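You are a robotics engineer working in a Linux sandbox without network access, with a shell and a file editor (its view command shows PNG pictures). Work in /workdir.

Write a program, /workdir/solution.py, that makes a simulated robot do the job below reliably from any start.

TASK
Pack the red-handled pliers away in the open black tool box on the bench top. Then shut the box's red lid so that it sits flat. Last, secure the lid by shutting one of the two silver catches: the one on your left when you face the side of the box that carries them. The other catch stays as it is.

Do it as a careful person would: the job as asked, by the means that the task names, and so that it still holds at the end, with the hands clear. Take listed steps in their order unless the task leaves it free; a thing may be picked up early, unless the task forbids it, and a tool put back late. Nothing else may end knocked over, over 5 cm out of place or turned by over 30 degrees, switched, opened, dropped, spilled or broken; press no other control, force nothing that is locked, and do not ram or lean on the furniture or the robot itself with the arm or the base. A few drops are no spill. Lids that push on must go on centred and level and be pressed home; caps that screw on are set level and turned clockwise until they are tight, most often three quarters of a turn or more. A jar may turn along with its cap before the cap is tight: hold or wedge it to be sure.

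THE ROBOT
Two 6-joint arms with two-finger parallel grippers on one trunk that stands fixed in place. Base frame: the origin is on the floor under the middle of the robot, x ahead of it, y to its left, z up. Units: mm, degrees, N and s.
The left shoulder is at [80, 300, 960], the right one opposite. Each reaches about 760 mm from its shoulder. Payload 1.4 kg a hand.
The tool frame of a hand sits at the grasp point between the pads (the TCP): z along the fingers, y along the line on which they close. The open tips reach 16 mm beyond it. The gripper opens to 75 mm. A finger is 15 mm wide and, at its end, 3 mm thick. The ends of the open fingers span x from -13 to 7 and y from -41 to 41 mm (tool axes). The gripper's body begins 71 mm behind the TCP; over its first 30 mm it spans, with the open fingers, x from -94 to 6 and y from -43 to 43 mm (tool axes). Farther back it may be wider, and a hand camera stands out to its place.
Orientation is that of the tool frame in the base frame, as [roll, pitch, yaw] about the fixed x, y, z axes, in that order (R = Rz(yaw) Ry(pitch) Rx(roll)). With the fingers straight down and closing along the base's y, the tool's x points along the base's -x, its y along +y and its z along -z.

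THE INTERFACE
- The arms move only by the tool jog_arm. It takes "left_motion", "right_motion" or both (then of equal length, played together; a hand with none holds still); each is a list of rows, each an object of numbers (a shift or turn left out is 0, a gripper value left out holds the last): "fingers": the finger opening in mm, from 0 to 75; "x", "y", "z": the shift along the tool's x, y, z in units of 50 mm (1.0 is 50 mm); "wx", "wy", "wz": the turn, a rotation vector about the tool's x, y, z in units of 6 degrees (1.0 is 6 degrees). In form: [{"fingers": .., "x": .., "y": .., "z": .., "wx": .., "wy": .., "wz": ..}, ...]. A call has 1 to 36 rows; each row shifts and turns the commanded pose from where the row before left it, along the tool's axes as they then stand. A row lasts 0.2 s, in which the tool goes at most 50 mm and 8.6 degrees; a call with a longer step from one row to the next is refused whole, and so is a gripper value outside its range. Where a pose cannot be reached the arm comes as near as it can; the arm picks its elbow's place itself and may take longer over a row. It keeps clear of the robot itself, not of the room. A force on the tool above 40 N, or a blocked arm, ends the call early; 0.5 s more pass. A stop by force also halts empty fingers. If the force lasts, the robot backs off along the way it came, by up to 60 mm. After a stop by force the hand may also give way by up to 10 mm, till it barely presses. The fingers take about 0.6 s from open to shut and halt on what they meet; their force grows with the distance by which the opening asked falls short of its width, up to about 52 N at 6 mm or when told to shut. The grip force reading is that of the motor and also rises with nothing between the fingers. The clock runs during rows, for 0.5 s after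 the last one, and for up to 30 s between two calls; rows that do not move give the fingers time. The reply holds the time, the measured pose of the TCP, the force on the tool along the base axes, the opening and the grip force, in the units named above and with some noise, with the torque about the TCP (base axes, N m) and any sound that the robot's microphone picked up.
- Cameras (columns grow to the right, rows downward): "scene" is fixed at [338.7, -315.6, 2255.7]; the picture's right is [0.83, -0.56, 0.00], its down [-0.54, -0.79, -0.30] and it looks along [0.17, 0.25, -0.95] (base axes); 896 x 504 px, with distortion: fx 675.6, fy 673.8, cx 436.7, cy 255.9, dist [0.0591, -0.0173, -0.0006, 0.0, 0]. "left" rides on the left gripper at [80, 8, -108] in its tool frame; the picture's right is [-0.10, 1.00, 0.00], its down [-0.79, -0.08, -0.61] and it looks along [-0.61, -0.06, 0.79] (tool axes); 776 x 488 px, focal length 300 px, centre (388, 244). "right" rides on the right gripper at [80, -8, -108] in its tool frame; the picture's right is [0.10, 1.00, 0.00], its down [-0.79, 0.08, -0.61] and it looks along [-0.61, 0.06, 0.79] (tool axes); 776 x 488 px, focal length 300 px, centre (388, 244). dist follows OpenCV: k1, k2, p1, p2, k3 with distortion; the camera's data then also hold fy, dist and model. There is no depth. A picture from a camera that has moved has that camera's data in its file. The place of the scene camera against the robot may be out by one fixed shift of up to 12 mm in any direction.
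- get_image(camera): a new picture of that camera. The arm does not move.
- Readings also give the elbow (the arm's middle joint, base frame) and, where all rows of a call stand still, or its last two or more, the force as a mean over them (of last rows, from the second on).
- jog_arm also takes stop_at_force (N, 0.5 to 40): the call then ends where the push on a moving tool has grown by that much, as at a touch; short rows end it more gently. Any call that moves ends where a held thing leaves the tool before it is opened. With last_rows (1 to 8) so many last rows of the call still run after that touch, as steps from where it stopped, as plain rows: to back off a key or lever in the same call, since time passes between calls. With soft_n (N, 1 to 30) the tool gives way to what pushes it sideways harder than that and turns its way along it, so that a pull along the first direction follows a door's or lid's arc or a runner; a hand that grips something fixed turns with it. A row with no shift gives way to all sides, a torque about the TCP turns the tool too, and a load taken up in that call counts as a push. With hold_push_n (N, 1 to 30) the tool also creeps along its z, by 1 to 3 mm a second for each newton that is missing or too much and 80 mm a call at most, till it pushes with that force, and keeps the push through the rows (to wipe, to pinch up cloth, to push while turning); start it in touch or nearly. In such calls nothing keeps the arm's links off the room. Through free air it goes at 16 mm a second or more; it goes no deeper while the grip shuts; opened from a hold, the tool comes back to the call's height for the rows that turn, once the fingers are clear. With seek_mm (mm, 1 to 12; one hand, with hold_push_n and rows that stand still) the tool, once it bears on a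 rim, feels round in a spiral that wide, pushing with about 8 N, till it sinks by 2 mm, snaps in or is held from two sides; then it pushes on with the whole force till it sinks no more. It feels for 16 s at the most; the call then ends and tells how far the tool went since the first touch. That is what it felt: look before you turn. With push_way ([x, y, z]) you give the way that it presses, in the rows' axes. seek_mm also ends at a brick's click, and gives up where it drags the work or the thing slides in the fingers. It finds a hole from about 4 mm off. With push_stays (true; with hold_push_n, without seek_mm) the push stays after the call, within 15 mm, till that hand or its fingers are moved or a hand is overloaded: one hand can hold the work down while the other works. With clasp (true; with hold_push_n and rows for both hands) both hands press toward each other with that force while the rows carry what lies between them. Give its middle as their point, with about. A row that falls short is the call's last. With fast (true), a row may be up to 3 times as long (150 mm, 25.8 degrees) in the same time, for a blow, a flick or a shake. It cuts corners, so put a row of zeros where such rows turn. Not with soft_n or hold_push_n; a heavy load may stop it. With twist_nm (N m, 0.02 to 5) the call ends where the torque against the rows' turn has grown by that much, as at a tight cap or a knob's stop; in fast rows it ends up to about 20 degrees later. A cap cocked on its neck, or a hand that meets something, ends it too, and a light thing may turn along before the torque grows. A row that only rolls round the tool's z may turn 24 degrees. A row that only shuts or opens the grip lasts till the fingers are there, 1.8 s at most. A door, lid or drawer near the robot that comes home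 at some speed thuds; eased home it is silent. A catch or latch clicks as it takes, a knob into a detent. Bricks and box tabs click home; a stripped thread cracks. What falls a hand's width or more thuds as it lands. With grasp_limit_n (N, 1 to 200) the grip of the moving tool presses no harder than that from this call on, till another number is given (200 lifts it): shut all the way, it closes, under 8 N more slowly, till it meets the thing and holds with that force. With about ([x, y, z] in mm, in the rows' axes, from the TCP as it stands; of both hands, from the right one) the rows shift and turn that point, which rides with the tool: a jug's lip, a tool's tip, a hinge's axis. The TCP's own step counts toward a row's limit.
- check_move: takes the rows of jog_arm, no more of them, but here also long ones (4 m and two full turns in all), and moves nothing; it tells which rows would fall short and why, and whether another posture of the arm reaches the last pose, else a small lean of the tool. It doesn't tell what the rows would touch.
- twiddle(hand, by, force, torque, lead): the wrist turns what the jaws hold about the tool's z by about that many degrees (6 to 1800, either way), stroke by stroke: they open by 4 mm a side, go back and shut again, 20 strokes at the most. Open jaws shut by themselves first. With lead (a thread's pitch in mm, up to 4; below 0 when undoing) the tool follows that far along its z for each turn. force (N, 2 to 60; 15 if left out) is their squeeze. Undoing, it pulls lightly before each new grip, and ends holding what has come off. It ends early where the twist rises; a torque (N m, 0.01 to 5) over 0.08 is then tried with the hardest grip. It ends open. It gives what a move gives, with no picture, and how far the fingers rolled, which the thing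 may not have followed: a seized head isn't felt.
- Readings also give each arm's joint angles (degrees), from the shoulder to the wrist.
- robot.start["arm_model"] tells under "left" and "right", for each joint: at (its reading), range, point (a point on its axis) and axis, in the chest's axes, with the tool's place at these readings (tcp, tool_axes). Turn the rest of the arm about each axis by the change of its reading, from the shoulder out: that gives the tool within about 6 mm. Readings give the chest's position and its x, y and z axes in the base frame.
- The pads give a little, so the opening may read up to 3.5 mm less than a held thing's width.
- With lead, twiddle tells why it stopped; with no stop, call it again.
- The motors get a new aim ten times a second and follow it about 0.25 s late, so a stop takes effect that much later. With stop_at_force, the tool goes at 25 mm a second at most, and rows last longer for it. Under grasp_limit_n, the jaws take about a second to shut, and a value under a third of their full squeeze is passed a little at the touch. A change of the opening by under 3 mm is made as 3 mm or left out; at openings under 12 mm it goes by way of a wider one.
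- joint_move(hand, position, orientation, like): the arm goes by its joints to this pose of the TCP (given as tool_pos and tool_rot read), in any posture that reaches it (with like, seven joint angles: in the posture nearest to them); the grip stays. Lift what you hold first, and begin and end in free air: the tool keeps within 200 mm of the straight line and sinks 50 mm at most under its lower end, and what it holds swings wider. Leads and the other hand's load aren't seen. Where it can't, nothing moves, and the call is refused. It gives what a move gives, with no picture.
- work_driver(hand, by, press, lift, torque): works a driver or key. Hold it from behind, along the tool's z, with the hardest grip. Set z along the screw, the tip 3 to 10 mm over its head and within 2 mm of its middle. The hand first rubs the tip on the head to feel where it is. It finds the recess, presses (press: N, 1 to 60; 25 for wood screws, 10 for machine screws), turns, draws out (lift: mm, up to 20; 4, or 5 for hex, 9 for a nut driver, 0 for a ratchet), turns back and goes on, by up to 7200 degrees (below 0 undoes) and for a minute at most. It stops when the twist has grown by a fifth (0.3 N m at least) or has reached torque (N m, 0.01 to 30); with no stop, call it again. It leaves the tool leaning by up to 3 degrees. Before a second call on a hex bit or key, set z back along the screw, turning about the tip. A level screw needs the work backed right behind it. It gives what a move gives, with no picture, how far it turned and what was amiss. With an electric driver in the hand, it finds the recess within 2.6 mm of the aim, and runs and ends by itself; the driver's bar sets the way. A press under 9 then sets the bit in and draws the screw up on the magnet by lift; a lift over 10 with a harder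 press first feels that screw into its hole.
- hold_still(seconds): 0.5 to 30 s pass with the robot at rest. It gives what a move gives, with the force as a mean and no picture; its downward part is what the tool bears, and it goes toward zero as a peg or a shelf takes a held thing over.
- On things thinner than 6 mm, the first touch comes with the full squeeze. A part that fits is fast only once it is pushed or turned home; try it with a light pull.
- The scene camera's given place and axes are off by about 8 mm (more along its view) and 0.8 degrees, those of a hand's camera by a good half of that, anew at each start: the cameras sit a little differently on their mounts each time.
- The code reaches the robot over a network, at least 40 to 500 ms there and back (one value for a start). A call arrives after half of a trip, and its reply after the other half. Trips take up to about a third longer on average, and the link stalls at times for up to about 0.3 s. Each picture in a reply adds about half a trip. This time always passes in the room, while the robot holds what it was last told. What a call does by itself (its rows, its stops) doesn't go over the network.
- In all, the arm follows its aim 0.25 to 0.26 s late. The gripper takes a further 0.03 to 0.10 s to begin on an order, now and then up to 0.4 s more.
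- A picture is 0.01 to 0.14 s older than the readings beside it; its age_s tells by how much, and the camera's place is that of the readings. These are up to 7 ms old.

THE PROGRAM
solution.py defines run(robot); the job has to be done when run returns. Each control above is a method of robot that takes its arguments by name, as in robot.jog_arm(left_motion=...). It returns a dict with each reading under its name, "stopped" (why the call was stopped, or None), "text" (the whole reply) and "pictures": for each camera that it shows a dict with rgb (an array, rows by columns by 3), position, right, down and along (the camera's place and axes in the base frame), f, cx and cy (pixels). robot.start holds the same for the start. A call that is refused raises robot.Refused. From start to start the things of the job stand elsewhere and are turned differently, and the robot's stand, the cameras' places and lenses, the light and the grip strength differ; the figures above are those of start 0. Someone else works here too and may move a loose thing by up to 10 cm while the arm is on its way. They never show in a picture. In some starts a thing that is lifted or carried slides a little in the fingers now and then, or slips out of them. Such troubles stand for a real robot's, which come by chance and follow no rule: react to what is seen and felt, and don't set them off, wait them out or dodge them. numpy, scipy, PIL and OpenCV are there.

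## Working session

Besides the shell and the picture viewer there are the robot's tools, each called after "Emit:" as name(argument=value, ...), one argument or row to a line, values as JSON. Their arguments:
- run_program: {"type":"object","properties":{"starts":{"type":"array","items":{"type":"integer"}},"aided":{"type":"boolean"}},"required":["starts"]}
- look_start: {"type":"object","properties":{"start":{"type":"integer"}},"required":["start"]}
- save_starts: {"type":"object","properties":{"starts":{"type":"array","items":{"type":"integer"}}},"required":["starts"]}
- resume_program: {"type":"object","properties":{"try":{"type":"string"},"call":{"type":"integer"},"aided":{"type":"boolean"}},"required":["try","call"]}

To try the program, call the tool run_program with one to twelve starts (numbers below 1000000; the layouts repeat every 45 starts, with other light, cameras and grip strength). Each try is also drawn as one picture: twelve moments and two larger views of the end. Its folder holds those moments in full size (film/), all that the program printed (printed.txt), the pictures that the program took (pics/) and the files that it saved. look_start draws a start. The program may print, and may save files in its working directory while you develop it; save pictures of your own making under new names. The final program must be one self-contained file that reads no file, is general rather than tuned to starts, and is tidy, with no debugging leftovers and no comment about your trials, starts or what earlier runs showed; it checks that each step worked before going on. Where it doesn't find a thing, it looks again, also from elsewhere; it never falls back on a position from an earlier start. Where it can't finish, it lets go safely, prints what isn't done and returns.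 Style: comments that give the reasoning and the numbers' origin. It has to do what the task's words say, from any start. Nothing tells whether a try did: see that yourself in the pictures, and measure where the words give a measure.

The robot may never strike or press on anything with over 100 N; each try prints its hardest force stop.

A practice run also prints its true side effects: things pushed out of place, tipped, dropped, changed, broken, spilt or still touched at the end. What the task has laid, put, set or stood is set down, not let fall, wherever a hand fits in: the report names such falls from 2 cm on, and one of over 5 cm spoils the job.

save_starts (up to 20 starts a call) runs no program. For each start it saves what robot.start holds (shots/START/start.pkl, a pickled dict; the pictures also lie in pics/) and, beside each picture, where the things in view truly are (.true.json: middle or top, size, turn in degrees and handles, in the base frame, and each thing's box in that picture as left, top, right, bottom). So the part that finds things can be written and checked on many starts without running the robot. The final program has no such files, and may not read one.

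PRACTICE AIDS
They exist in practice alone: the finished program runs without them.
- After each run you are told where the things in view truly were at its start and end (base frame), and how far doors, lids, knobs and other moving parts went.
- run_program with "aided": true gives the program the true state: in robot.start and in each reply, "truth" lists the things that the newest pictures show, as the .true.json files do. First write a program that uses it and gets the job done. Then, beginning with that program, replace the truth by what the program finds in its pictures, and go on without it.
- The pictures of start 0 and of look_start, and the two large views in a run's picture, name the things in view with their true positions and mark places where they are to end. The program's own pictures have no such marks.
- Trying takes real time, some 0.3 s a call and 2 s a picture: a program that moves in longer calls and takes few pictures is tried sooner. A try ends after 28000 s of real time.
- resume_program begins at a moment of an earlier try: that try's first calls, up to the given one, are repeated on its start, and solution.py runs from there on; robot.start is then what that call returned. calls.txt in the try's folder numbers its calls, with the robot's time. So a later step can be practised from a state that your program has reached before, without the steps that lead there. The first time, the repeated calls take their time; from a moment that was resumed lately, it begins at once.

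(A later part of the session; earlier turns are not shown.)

```bash
cd /workdir; ls; wc -l src/*.py; cat src/6_pliers.py
```

```text
build.sh
dev
ev.sh
lg.sh
old
pics
pl.sh
press.sh
runs
sh2.sh
shots
show.sh
solution.py
src
start0
summ.py
summ2.py
  307 src/1_geom.py
  259 src/2_vision.py
  252 src/3_rig.py
  154 src/4_sight.py
  156 src/5_moves.py
  483 src/6_pliers.py
  214 src/7_lid.py
   52 src/8_run.py
 1877 total


# ---------------------------------------------------------------- picking up the pliers

# Where the pads meet the pliers: the right hand takes them with its tips on the bench, the left one in free air.
PAD = {'right': shift(-2, 0, 9), 'left': shift(-2, 0, -1)}
BEARING = np.array([0, 0, -2.5])    # N; it takes the soft arm some 20 mm farther down, if nothing is there
HANDLES, JAWS = -32.0, 49.0         # where the pliers' sides run parallel, as near to their centre of mass as may be
ENOUGH_ROOM = 12.0          # twice the error with which a hand is placed
# A grasp is (x, heading, tilt, lean): the fingers close across the pliers at x, and slant along them by tilt.
# Between these places the pliers taper and slip out. A sideways lean gains reach, but lifts one fingertip.
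GRASPS = np.array([(x, heading, tilt, lean) for x, most in ((HANDLES - 14, 4), (HANDLES + 6, 4), (JAWS, 10))
                   for heading in (0, 180) for tilt in (0, 12, 24, 32, 38, 43) for lean in (0, -most, most)], float)


def grasp(x, heading, tilt, lean=0.0, hand='right'):
    """The tool in the pliers' frame."""
    return shift(x) @ turn('x', lean) @ turn('z', heading) @ turn('y', -tilt) @ DOWN @ inverse(PAD[hand])


def grasp_opening(x, spread):
    return np.minimum(pliers_width(x, spread) + 26, OPEN)


def hover(tool):
    """The fingertips some 25 mm above anything flat, and a little drawn back, which saves reach."""
    return shift(z=26) @ tool @ shift(z=-16)


def touch_down(arms, hand, tool):
    """From just above, until the fingertips or their load bear lightly on what is under them."""
    arms.line(hand, tool, 8)
    arms.follow(hand, [arms.angles(hand)], 8, BEARING - PLIERS_WEIGHT * arms.holds(hand))


def rate_grasps(arms, pliers, spread, cost):
    """The room that each of GRASPS leaves, and its merit. One with a high cost is only a last resort."""
    x, _, tilt, lean = GRASPS.T
    tool, spread = pliers[..., None, :, :] @ grasp(*GRASPS.T), np.asarray(spread)[..., None]
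    arm, opening, blocks = arms.arm('right'), grasp_opening(x, spread), room_blocks(arms.box) + arms.box_blocks()
    rooms = [2.5 * (opening - pliers_width(x, spread)) - 25]
    for pose in (tool, hover(tool)):
        q, room = arm.reach(pose)
        balls = arm.balls(q, OPEN)
        rooms += [room, clearance(balls, blocks), 8 + clearance(balls, bench_block(14), BEYOND_FINGERS)]
    tips = least(*[arms.free_room((tool @ shift(0, side * (opening / 2 + 2), 9))[..., :3, 3]) for side in (-1, 1)])
    room = least(*rooms, 3 + np.maximum(tips, 0), np.maximum(30 - 3 * cost, 4))
    return room, np.minimum(room, 24) - 0.5 * cost - 0.08 * np.abs(tilt - 38) - 0.4 * np.abs(lean)


def still_there(arms):
    """A last close look. It refines the pliers' place; False if someone has moved them."""
    before = pliers_balls(arms.pliers, arms.spread)[0]
    found = arms.find_pliers(arms.look('right'))
    return found and length(pliers_balls(arms.pliers, arms.spread)[0] - before).max() < 22


def pick_up(arms, plan):
    arms.grip('right', grasp_opening(plan[0], arms.spread))
    arms.travel('right', hover(arms.pliers @ grasp(*plan)))
    if not still_there(arms):
        return False
    tool = arms.pliers @ grasp(*plan)
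    arms.place('right', hover(tool), 2.5)
    touch_down(arms, 'right', tool)
    if abs(arms.grip('right', 0) - pliers_width(plan[0])) < 6:
        arms.load['right'], arms.spread = inverse(grasp(*plan[:3])), 0.0
    else:
        arms.grip('right', grasp_opening(plan[0], arms.spread))
    arms.line('right', hover(tool))
    return arms.holds('right')


# ---------------------------------------------------------------- drawing the pliers within reach
# Far off, the hand can only close crosswise to the arm. Pliers that lie otherwise, or are hemmed in,
# are first swung round with the shut fingertips. A push on a handle from outside also shuts them.

# A swing is (the side of the pliers, x, 1 from outside or -1 from between the handles, the push's skew, mm).
SWINGS = np.array([(side, x, face, skew, mm) for side in (-1, 1) for x in (-77, -64, -44, -22, 8, 36, 60, 76)
                   for face in (1, -1) if face > 0 or x < -30 for skew in (0, -25, 25) for mm in (20, 40, 65, 95)])
# A posture is (veer from the arm's bearing, tilt, roll).
POSTURES = np.array([(veer, tilt, roll) for veer in (0, -25, 18, 35) for tilt in (0, 25, 40, 48, 53, 57)
                     for roll in (0, -45, 45, -65, 65, -90, 90)], float)


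def swung(pliers, swing, share):
    """The pliers after this share of a push. A thing that slides on a table turns about the point
    r^2 / d beyond its centre of mass, where d is the push's lever and r its support's radius."""
    side, x, face, skew, distance = np.moveaxis(swing, -1, 0)
    way = shift(PLIERS_CENTRE) @ turn('z', skew - 90 * side * face)
    along, lever = np.moveaxis((inverse(way) @ shift(x, side * pliers_width(x) / 2))[..., :2, 3], -1, 0)
    centre, radius = way @ shift(y=-52 ** 2 / lever), np.hypot(along, lever + 52 ** 2 / lever) * np.sign(lever)
    return pliers @ centre @ turn('z', -np.degrees(share * distance / radius)) @ inverse(centre)


def hook(pliers, spread, swing, posture, share):
    """The tool at this share of a swing; at 0 it is still clear of the pliers, whose handles are 14 mm thick."""
    (side, x, face, _, _), (veer, tilt, roll) = np.moveaxis(swing, -1, 0), np.moveaxis(posture, -1, 0)
    start, now = pliers @ shift(x), swung(pliers, swing, share)
    heading = Arm('right').bearing(start[..., :3, 3]) + veer
    # Fingers that slant across the pliers meet them before their tips do.
    fingers = pointing(np.zeros(3), heading, tilt)[..., :3, 2]
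    slant = np.maximum(side * face * (fingers * now[..., :3, 1]).sum(-1) / -fingers[..., 2], 0)
    touched = pliers_width(x, spread * ((face < 0) | (share == 0))) / 2 - 14 * (face < 0)
    aside = touched + face * (4 + 10 * slant if share else 13 + 6 * slant)
    tip = now @ shift(x, side * np.maximum(aside, -3), TIP_RADIUS - PLIERS_HEIGHT)
    return pointing(tip[..., :3, 3], heading, tilt, roll) @ inverse(TIP)


def plan_swing(arms, cost, merit_now):
    """The swing that leaves the best grasp and shoves the pliers against nothing. None if none helps."""
    arm, blocks = arms.arm('right'), room_blocks(arms.box) + arms.box_blocks()
    # A fifth more of the stroke has to be in reach: an arm that pushes outward at full stretch may vault over its tips.
    tools = [hook(arms.pliers, arms.spread, SWINGS[:, None], POSTURES, share) for share in (0, 0.5, 1, 1.2)]
    angles, reaches = arm.reach(np.stack([hover(tools[0])] + tools))
    room = reaches.min(0)
    for q in angles[:-1]:
        left = room >= 4
        balls = arm.balls(q[left], 0)
        room[left] = least(room[left], clearance(balls, blocks), 8 + clearance(balls, bench_block(16), BEYOND_FINGERS))
    landing = arms.free_room((tools[0] @ TIP)[..., :3, 3])
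    ease = 4 * np.minimum(room - 16, 0) + 3 * np.minimum(landing - 12, 0) - np.abs(POSTURES) @ (0.03, 0.05, 0.01)

    poses = np.stack([swung(arms.pliers, SWINGS, share) for share in np.linspace(0, 1, 7)])
    centres, radii = pliers_balls(poses)
    intrusion = np.maximum(0, -least((arms.free_room(centres) - radii - 3).min(-1), poses[..., 0, 3] - BENCH_EDGE - 45,
                                     clearance((centres, radii), solid_box(arms.box)) - 12))
    _, x, face, skew, distance = SWINGS.T
    merit = rate_grasps(arms, poses[-1], arms.spread * (x > 0), cost)[1].max(-1)
    gain = merit - 6 * np.sqrt(np.maximum(ENOUGH_ROOM - merit, 0)) - 0.8 * np.minimum(merit, 0)
    # A push may slide off if it is skew or near an end. One from between the handles opens them, so another follows.
    effort = 0.04 * distance + 0.4 * np.abs(skew) + 12 * (np.abs(x) > 70) + 25 * (face < 0)
    value = (gain - 3 * (intrusion.max(0) - intrusion[0]) - effort)[:, None] + ease
    value[(room < 4) | (merit < merit_now + 3)[:, None]] = -np.inf
    swing, posture = np.unravel_index(value.argmax(), value.shape)
    return (SWINGS[swing], POSTURES[posture]) if np.isfinite(value.max()) else None


def nudge(arms, plan):
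    def tool(share):
        return hook(arms.pliers, arms.spread, *plan, share)

    arms.grip('right', 0)
    arms.travel('right', hover(tool(0)))
    arms.settle('right', hover(tool(0)), 3)
    touch_down(arms, 'right', tool(0))
    level = shift(z=(arms.tool('right') - tool(0))[2, 3].clip(-6, 6))
    stroke = np.stack([level @ tool(share) for share in np.linspace(0.1, 1, 10)])
    drag = 1.8 * unit((stroke[-1] - stroke[0])[:3, 3])      # N; the friction would keep the soft arm 15 mm behind
    arms.follow('right', arms.arm('right').joints(stroke), 8, drag + BEARING)
    arms.follow('right', [arms.angles('right')], 8)
    arms.line('right', hover(arms.tool('right')))
    after = swung(arms.pliers, plan[0], 1)
    yaw = np.degrees(np.arctan2(after[1, 0], after[0, 0]))
    arms.belief = arms.belief.reset(PLIERS, (*after[:2, 3], yaw), (15, 15, 10))


# ---------------------------------------------------------------- laying the pliers down

def box_floor(arms):
    return arms.box @ shift(z=BOX_FLOOR)


def laying_blocks(arms):
    """The walls count as thick: as they are, they would fit between the balls that stand for the hand."""
    return room_blocks(arms.box) + arms.box_blocks(50)


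def laying_room(arms, reach, balls, spot):
    """The room of an arm whose fingers alone may come down to the level of a spot."""
    # A hand that spans the box from front to back jams as it opens. Its tilt and the round corners take up 12 mm.
    play = sum(clearance(balls, [wall]) for wall in body_blocks(arms.box)[2:]) - 12
    return least(reach + 2, clearance(balls, laying_blocks(arms)), 2 * (play - 6),
                 12 + clearance(balls, bench_block(spot[2, 3] - BENCH), BEYOND_FINGERS))


def plan_lay(arms, hand, load, spot):
    """Joint angles at which this hand has the pliers lying near a spot, and the room that they leave."""
    arm, level = arms.arm(hand), spot[2, 3]
    opening = grasp_opening(inverse(load)[0, 3], 0) - 8

    def lowered(plan):
        x, y, veer, tilt, roll = np.moveaxis(plan, -1, 0)
        place = (spot @ shift(x, y))[..., :3, 3]
        tool = pointing(place, arm.bearing(place) + veer, tilt, roll)
        tips = carry(tool, [(0, side * (opening / 2 - 7), 11) for side in (-1, 1)]), TIP_RADIUS
        lowest = least(*[(centres[..., 2] - radii).min(-1) for centres, radii in (pliers_balls(tool @ load), tips)])
        return shift(z=level - lowest) @ tool

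    def rate(plan):
        tool = lowered(plan)
        q, reach = arm.reach(tool)
        room = np.minimum(laying_room(arms, reach, arm.balls(q, opening, load), spot), 24)
        # One end may touch first. Their middle then has this far to sink; 20 mm would count as a fall.
        sink = (tool @ load @ shift(PLIERS_CENTRE))[..., 2, 3] - level - PLIERS_HEIGHT
        return room - 0.2 * sink - 2 * np.maximum(sink - 16, 0)

    plan, room = maximise(rate, (-70, -50, -35, 30, -60), (30, 50, 35, 62, 60), 250, 12)
    return arm.joints(lowered(plan)), room


def turned(hand, load, rotation):
    """The pliers' pose in the tool's frame, after they have turned so between the pads."""
    return PAD[hand] @ rotation @ inverse(PAD[hand]) @ load


def see_swing(arms, hand):
    """Whether the pliers have swung round in the fingers, and if so their new pose there, from that hand's own camera.

    It sees them end-on as long as they sit as they were taken, but broadside when they hang."""
    view, load = arms.picture(hand, [hand]), arms.load[hand]
    camera = arms.camera(hand, arms.belief.x)

    def match(angle):
        def place(d):       # the pads leave them free to turn and to slide lengthwise, and little else
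            rotation = turn('x', 4 * d[..., 4]) @ turn('z', 4 * d[..., 5]) @ turn('y', angle + 9 * d[..., 0])
            slide = shift(14 * d[..., 1], 1.5 * d[..., 2], 3 * d[..., 3])
            return inverse(camera) @ turned(hand, load, rotation) @ slide

        return Match(view, pliers_outline, place, lambda d, points: points, 6, 3, [])

    best = max((match(side * angle) for angle in range(20, 121, 20) for side in (-1, 1)), key=lambda m: m.quality)
    seen = camera @ best.place(best.d)
    if best.quality < 4 + 2 * match(0).quality or length(difference(load, seen)) < 10:     # mm and degrees together
        return False
    arms.load[hand] = seen
    return True


def plan_landing(arms, hand, spot):
    """A path of joint angles from the pliers' first touch until they lie near a spot, and the room that it leaves.

    Pliers that hang are stood on their low end, and the hand then goes round that end till they lie flat."""
    arm, load = arms.arm(hand), arms.load[hand]
    bottom, room = plan_lay(arms, hand, load, spot)
    plans, shares = [(bottom[None], room)], np.linspace(1, 0.15, 6)
    end = shift(80 * np.sign(PLIERS_CENTRE - inverse(load)[0, 3]))
    x, _, z = (load @ end - load)[:3, 3]
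    slant = np.degrees(np.arctan2(z, -x)) % 360     # 45 with that end ahead of the hand, 220 with it under the camera
    for swing in (slant - 45, slant - 220) if 55 < slant < 200 and room < ENOUGH_ROOM else ():
        flat = turned(hand, load, turn('y', -swing))
        bottom, room = plan_lay(arms, hand, flat, spot)
        last, loads = arm.tool(bottom) @ flat, turned(hand, flat, turn('y', swing * shares))
        rest = np.r_[(last @ end)[:2, 3], spot[2, 3] + PLIERS_HEIGHT]

        def arc(plan):          # the hand may pitch meanwhile, and the end may skid out by so many mm
            tools = arm.tool(bottom) @ turn('y', plan[..., :1] * shares)
            place = rest - (plan[..., 1:] * shares)[..., None] * unit((last @ end - last)[:3, 3])
            return shift(*np.moveaxis(place - (tools @ loads @ end)[..., :3, 3], -1, 0)) @ tools

        def rate(plan):
            q, reach = arm.reach(arc(plan))
            rooms = laying_room(arms, reach, arm.balls(q, arms.opening(hand), loads), spot)
            steep = np.sign(swing) * (swing + plan[:, 0])
            return least(rooms.min(-1), room, 16, 2 * steep, 2 * (88 - steep)) - steep * (0.12 + 0.0005 * plan[:, 1])

        plan, merit = maximise(rate, (-50, 0), (50, 80), 60)
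        plans.append((np.vstack([arm.joints(arc(plan)), bottom]), merit))
    return max(plans, key=lambda plan: plan[1])


def plan_descent(arms, hand, bottom):
    """A path of joint angles from high above the box's rim down toward the angles bottom."""
    blocks, t = laying_blocks(arms), np.linspace(1, 0.06, 11)[:, None]
    wanted = np.minimum(clearance(arms.balls(hand, bottom), blocks) - 2 + 25 * t[:, 0], 28)

    def score(top):
        q = bottom + t * (top[:, None] - bottom)
        balls = arms.balls(hand, q)
        rising = clearance(balls, bench_block(BOX_FLOOR)) + 5 - 110 * t[:, 0]
        on_the_way = least(clearance(balls, blocks) - wanted, rising, arms.over_bench(hand, q) - 25).min(-1)
        above = least(clearance(arms.balls(hand, top), solid_box(arms.box)) - 30,
                      joint_room(top) - 25, 2 * (top[:, 2] - 32))
        step = difference(arms.arm(hand).tool(bottom), arms.arm(hand).tool(top))
        effort = 0.03 * length(step[:, :3]) + 0.15 * length(step[:, 3:])
        return least(on_the_way, above, 0) + 0.2 * np.minimum(arms.over_box(hand, top) - 10, 0) - effort

    top, _ = maximise(score, bottom - (15, 60, 15, 60, 25, 25), bottom + (15, 0, 50, 30, 25, 25), 150, 12)
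    return bottom + t * (top - bottom)


def lay_down(arms, hand, spot):
    """Set the pliers down near a spot, unless a look shows that this has to be planned anew.

    False if the hand was held up on its way down and does not see why."""
    landing = plan_landing(arms, hand, spot)[0]
    descent = plan_descent(arms, hand, landing[0])
    box, tools = arms.box, arms.arm(hand).tool(np.vstack([descent, landing]))
    arms.travel(hand, tools[0], 25)
    if not arms.holds(hand) or see_swing(arms, hand) or not arms.box_stayed(hand):
        return True
    tools = arms.box @ inverse(box) @ tools
    path, opening = arms.arm(hand).joints(tools), min(arms.opening(hand) + 18, OPEN)
    arms.place(hand, tools[0], 4)
    for stage in np.array_split(np.arange(1, len(path) - 1), len(path) // 2 - 1):
        if stage[0] == len(descent):        # hanging pliers now stand on one end, and have to turn between the pads
            arms.grip(hand, 0, 15)
        arms.follow(hand, path[stage], 12)
        if not arms.holds(hand) or arms.distance(hand, tools[stage[-1]]) > 45:      # something bears it with 5 N
            break
    if arms.holds(hand) and arms.distance(hand, tools[-1]) < 70:
        touch_down(arms, hand, tools[-1])
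        # In a slack grip the pliers turn and sink till they lie flat, however they have slid on the way.
        arms.grip(hand, 0, 2)
        arms.line(hand, tools[-1], 8, BEARING / 2 - PLIERS_WEIGHT)
        if arms.distance(hand, tools[-1]) < 25:
            arms.load[hand] = None
            if arms.grip(hand, opening) < opening - 2:      # braced between the walls, it would carry the box off
                arms.grip(hand, arms.opening(hand) - 4, 2)
    if arms.holds(hand):
        arms.grip(hand, 0)
    for _ in range(3):      # out by the way it came in; after a stop, on from where it has got to
        reached = min(length(path - arms.angles(hand)).argmin(), len(path) - 2)
        if arms.follow(hand, path[reached::-1], 12):
            break
    return not arms.holds(hand) or see_swing(arms, hand)


def put_back(arms, hand):
    """To start over or to give up: onto the bench in front of the catches, which both arms reach."""
    for _ in range(4):
        lay_down(arms, hand, shift(620, arms.box[1, 3] - 270, BENCH))
        if not arms.holds(hand):
            return
    raise Trouble('the hand does not get down far enough to let go')


# ---------------------------------------------------------------- from hand to hand
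# The pliers lie within the right arm's reach only, but often only the left arm reaches the box's floor.

def plan_handover(arms, load):
    """For pliers that sit so in the right hand: the room that a hand-over leaves, there and in the box;
    the right tool's pose; the face of the pliers that the left hand comes from, and its grasp."""
    left, right, held = arms.arm('left'), arms.arm('right'), inverse(load)
    blocks, plans = bench_block(20) + room_blocks(arms.box) + arms.box_blocks() + solid_box(arms.box), []
    for face in (0, 180):       # the hands meet in a V on the same face, or side by side on opposite faces
        heading = face + 180 * (held[0, 0] < 2 * held[0, 2])
        taking = grasp(JAWS + 6 if held[0, 3] < 0 else HANDLES, heading, 40, hand='left')   # its pads span more of them

        def score(q):
            giver = right.tool(q)
            taker, rooms = giver @ load @ turn('x', face) @ taking, [(giver @ load)[:, 0, 3] - BENCH_EDGE - 25]
            for giver_back, taker_back in ((0, 70), (0, 0), (60, 0)):
                right_q, right_room = right.reach(giver @ shift(z=-giver_back))
                left_q, left_room = left.reach(taker @ shift(z=-taker_back))
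                balls = right.balls(right_q, OPEN, load if taker_back else None), left.balls(left_q, OPEN)
                rooms += [gap(*balls), least(right_room, left_room, *[clearance(arm, blocks) for arm in balls]) - 10]
            # Best is low over the bare bench, 80 mm beyond the catches: what falls there can be picked up again.
            nearest = pliers_balls(inverse(arms.box) @ giver @ load)[0][..., 1].max(-1)
            return least(*rooms, 30) - 0.02 * (giver[:, 2, 3] - 1050) - 0.06 * np.maximum(nearest + 258, 0)

        q, room = maximise(score, (-60, -10, 30, -80, 10, -110), (10, 80, 140, 80, 170, 110), 120, 12)
        in_box = plan_lay(arms, 'left', inverse(taking), box_floor(arms))[1]
        plans.append((min(room - 4, in_box), right.tool(q), face, taking))
    return max(plans, key=lambda plan: plan[0] - plan[2] / 90)


def see_load(arms, *slacks):
    """The left camera measures how the pliers sit in the right hand, allowing for a slide by any of these slacks."""
    view, q, load = arms.picture('left', ['left']), arms.read_angles('right'), arms.load['right']
    tries = [arms.match_pliers(view, arms.belief, lambda x: tool_pose('right', q, x) @ load, slack, 0.0)
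             for slack in slacks]
    match, belief = first_of_the_best(tries)
    if match.found < 40 or match.share < 0.5:       # the fingers hide part of them
        return False
    arms.belief = belief
    arms.load['right'] = inverse(arms.tool('right')) @ view.pose_for(belief.x) @ match.place(match.d)
    return True


def hand_over(arms, giver, face, taking):
    """Pass the pliers to the left hand, which first has a look square at that face of them."""
    def pliers():
        return arms.tool('right') @ arms.load['right'] @ turn('x', face)

    arms.grip('left', OPEN)
    arms.travel('right', giver, 25)
    for eye in ((taking[0, 3], 0, 220), (1.6 * taking[0, 3], 0, 240), (taking[0, 3], 0, 200)):
        if arms.holds('right'):
            arms.face('left', *carry(pliers(), [(0, 0, 0), eye]))
        if not arms.holds('right') or see_swing(arms, 'right'):
            arms.park('left')
            return
        if not see_load(arms, (3, 4), (8, 6), (14, 6)):
            continue
        if arms.arm('left').reach(pliers() @ taking)[1] < -5:
            break
        arms.travel('left', pliers() @ taking @ shift(z=-70))
        if not arms.holds('right'):
            return
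        see_load(arms, (3, 4))      # seen from the posture of the grasp, the left arm's own error drops out
        tool = pliers() @ taking
        arms.place('left', tool @ shift(z=-35), 3)
        arms.line('left', tool, 8)
        if abs(arms.grip('left', 0) - pliers_width(taking[0, 3])) < 6:
            arms.load = {'left': inverse(taking), 'right': None}
            for hand in SIDE:       # the weight passes from one soft arm to the other
                arms.follow(hand, [arms.angles(hand)], 8)
            arms.grip('right', OPEN)
            arms.line('right', arms.tool('right') @ shift(z=-60))
            arms.park('right')
            return
        arms.grip('left', OPEN)
        arms.line('left', tool @ shift(z=-70))
    arms.park('left')
    put_back(arms, 'right')     # they sit badly in that hand, so it takes them afresh


# ---------------------------------------------------------------- packing the pliers

def see_on_bench(arms):
    """Find the pliers with the right camera: where they were, where the scene camera has them, or anywhere in reach."""
    def look_at(place):
        eye = (shift(*place) @ turn('z', Arm('right').bearing(place)) @ shift(-130, 0, 240))[:3, 3]
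        return arms.find_pliers(arms.view_from('right', place, eye))

    arms.park('left')
    if arms.pliers_known and look_at(arms.pliers[:3, 3]):
        return True
    if arms.find_pliers(arms.survey()) and look_at(arms.pliers[:3, 3]):
        return True
    return any(look_at(np.array([660, y, BENCH])) and look_at(arms.pliers[:3, 3]) for y in (-500, -300, -100))


def see_in_box(arms, hand):
    for eye in ((-200, -20, 360), (-120, -60, 400)):
        if arms.find_pliers(arms.view_from(hand, *carry(arms.box, [(-20, 0, 0), eye])), inside=True):
            return True
    return arms.find_pliers(arms.survey(), inside=True)


def rate_lays(arms):
    """How much room each of GRASPS would leave in the box, whichever hand then lays the pliers there."""
    rooms, plenty = np.zeros(len(GRASPS)), ENOUGH_ROOM + 4
    for x, heading in np.unique(GRASPS[:, :2], axis=0):
        by_left = plan_handover(arms, inverse(grasp(x, heading, 38)))[0]
        for tilt in np.unique(GRASPS[:, 2]):
            load = inverse(grasp(x, heading, tilt))
            by_right = by_left if by_left > plenty else plan_lay(arms, 'right', load, box_floor(arms))[1]
            rooms[(GRASPS[:, :3] == (x, heading, tilt)).all(1)] = min(max(by_left, by_right), plenty)
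    return rooms


def take_pliers(arms, cost):
    """Get the pliers into the right hand, by a grasp of low cost. False if they are nowhere on the bench."""
    failures = np.zeros(len(GRASPS))
    for _ in range(12):
        if not see_on_bench(arms):
            return False
        room, merit = rate_grasps(arms, arms.pliers, arms.spread, cost + 2.5 * failures)
        swing = plan_swing(arms, cost, merit.max()) if room.max() < ENOUGH_ROOM else None
        if swing:
            nudge(arms, swing)
            failures[:] = 0
        elif room.max() < 3:
            raise Trouble('the pliers lie where the hand cannot get at them')
        elif pick_up(arms, GRASPS[merit.argmax()]):
            return True
        else:
            failures += (GRASPS[:, :2] == GRASPS[merit.argmax(), :2]).all(1)
    raise Trouble('the hand gets no hold on the pliers')


def pack_pliers(arms):
    rooms = rate_lays(arms)
    # Where no fresh grasp would do clearly better, the hand may brush a wall: 10 mm is 2 N to the soft arm.
    needed = np.clip(rooms.max() - 6, -10, 0)
    for _ in range(12):
        if not any(map(arms.holds, SIDE)) and not take_pliers(arms, rooms.max() - rooms):
            if see_in_box(arms, 'right'):       # they may have slipped out right over it
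                return
            raise Trouble('the pliers were not found')
        hand = next(filter(arms.holds, SIDE))
        room, left_room = plan_landing(arms, hand, box_floor(arms))[1], -np.inf
        if hand == 'right' and room < ENOUGH_ROOM:
            left_room, *handover = plan_handover(arms, arms.load[hand])
        if left_room > max(room + 2, needed):
            hand_over(arms, *handover)
        elif room < needed or not lay_down(arms, hand, box_floor(arms)):
            put_back(arms, hand)
        elif not arms.holds(hand) and see_in_box(arms, hand):
            return
    raise Trouble('the pliers did not get into the box')
```

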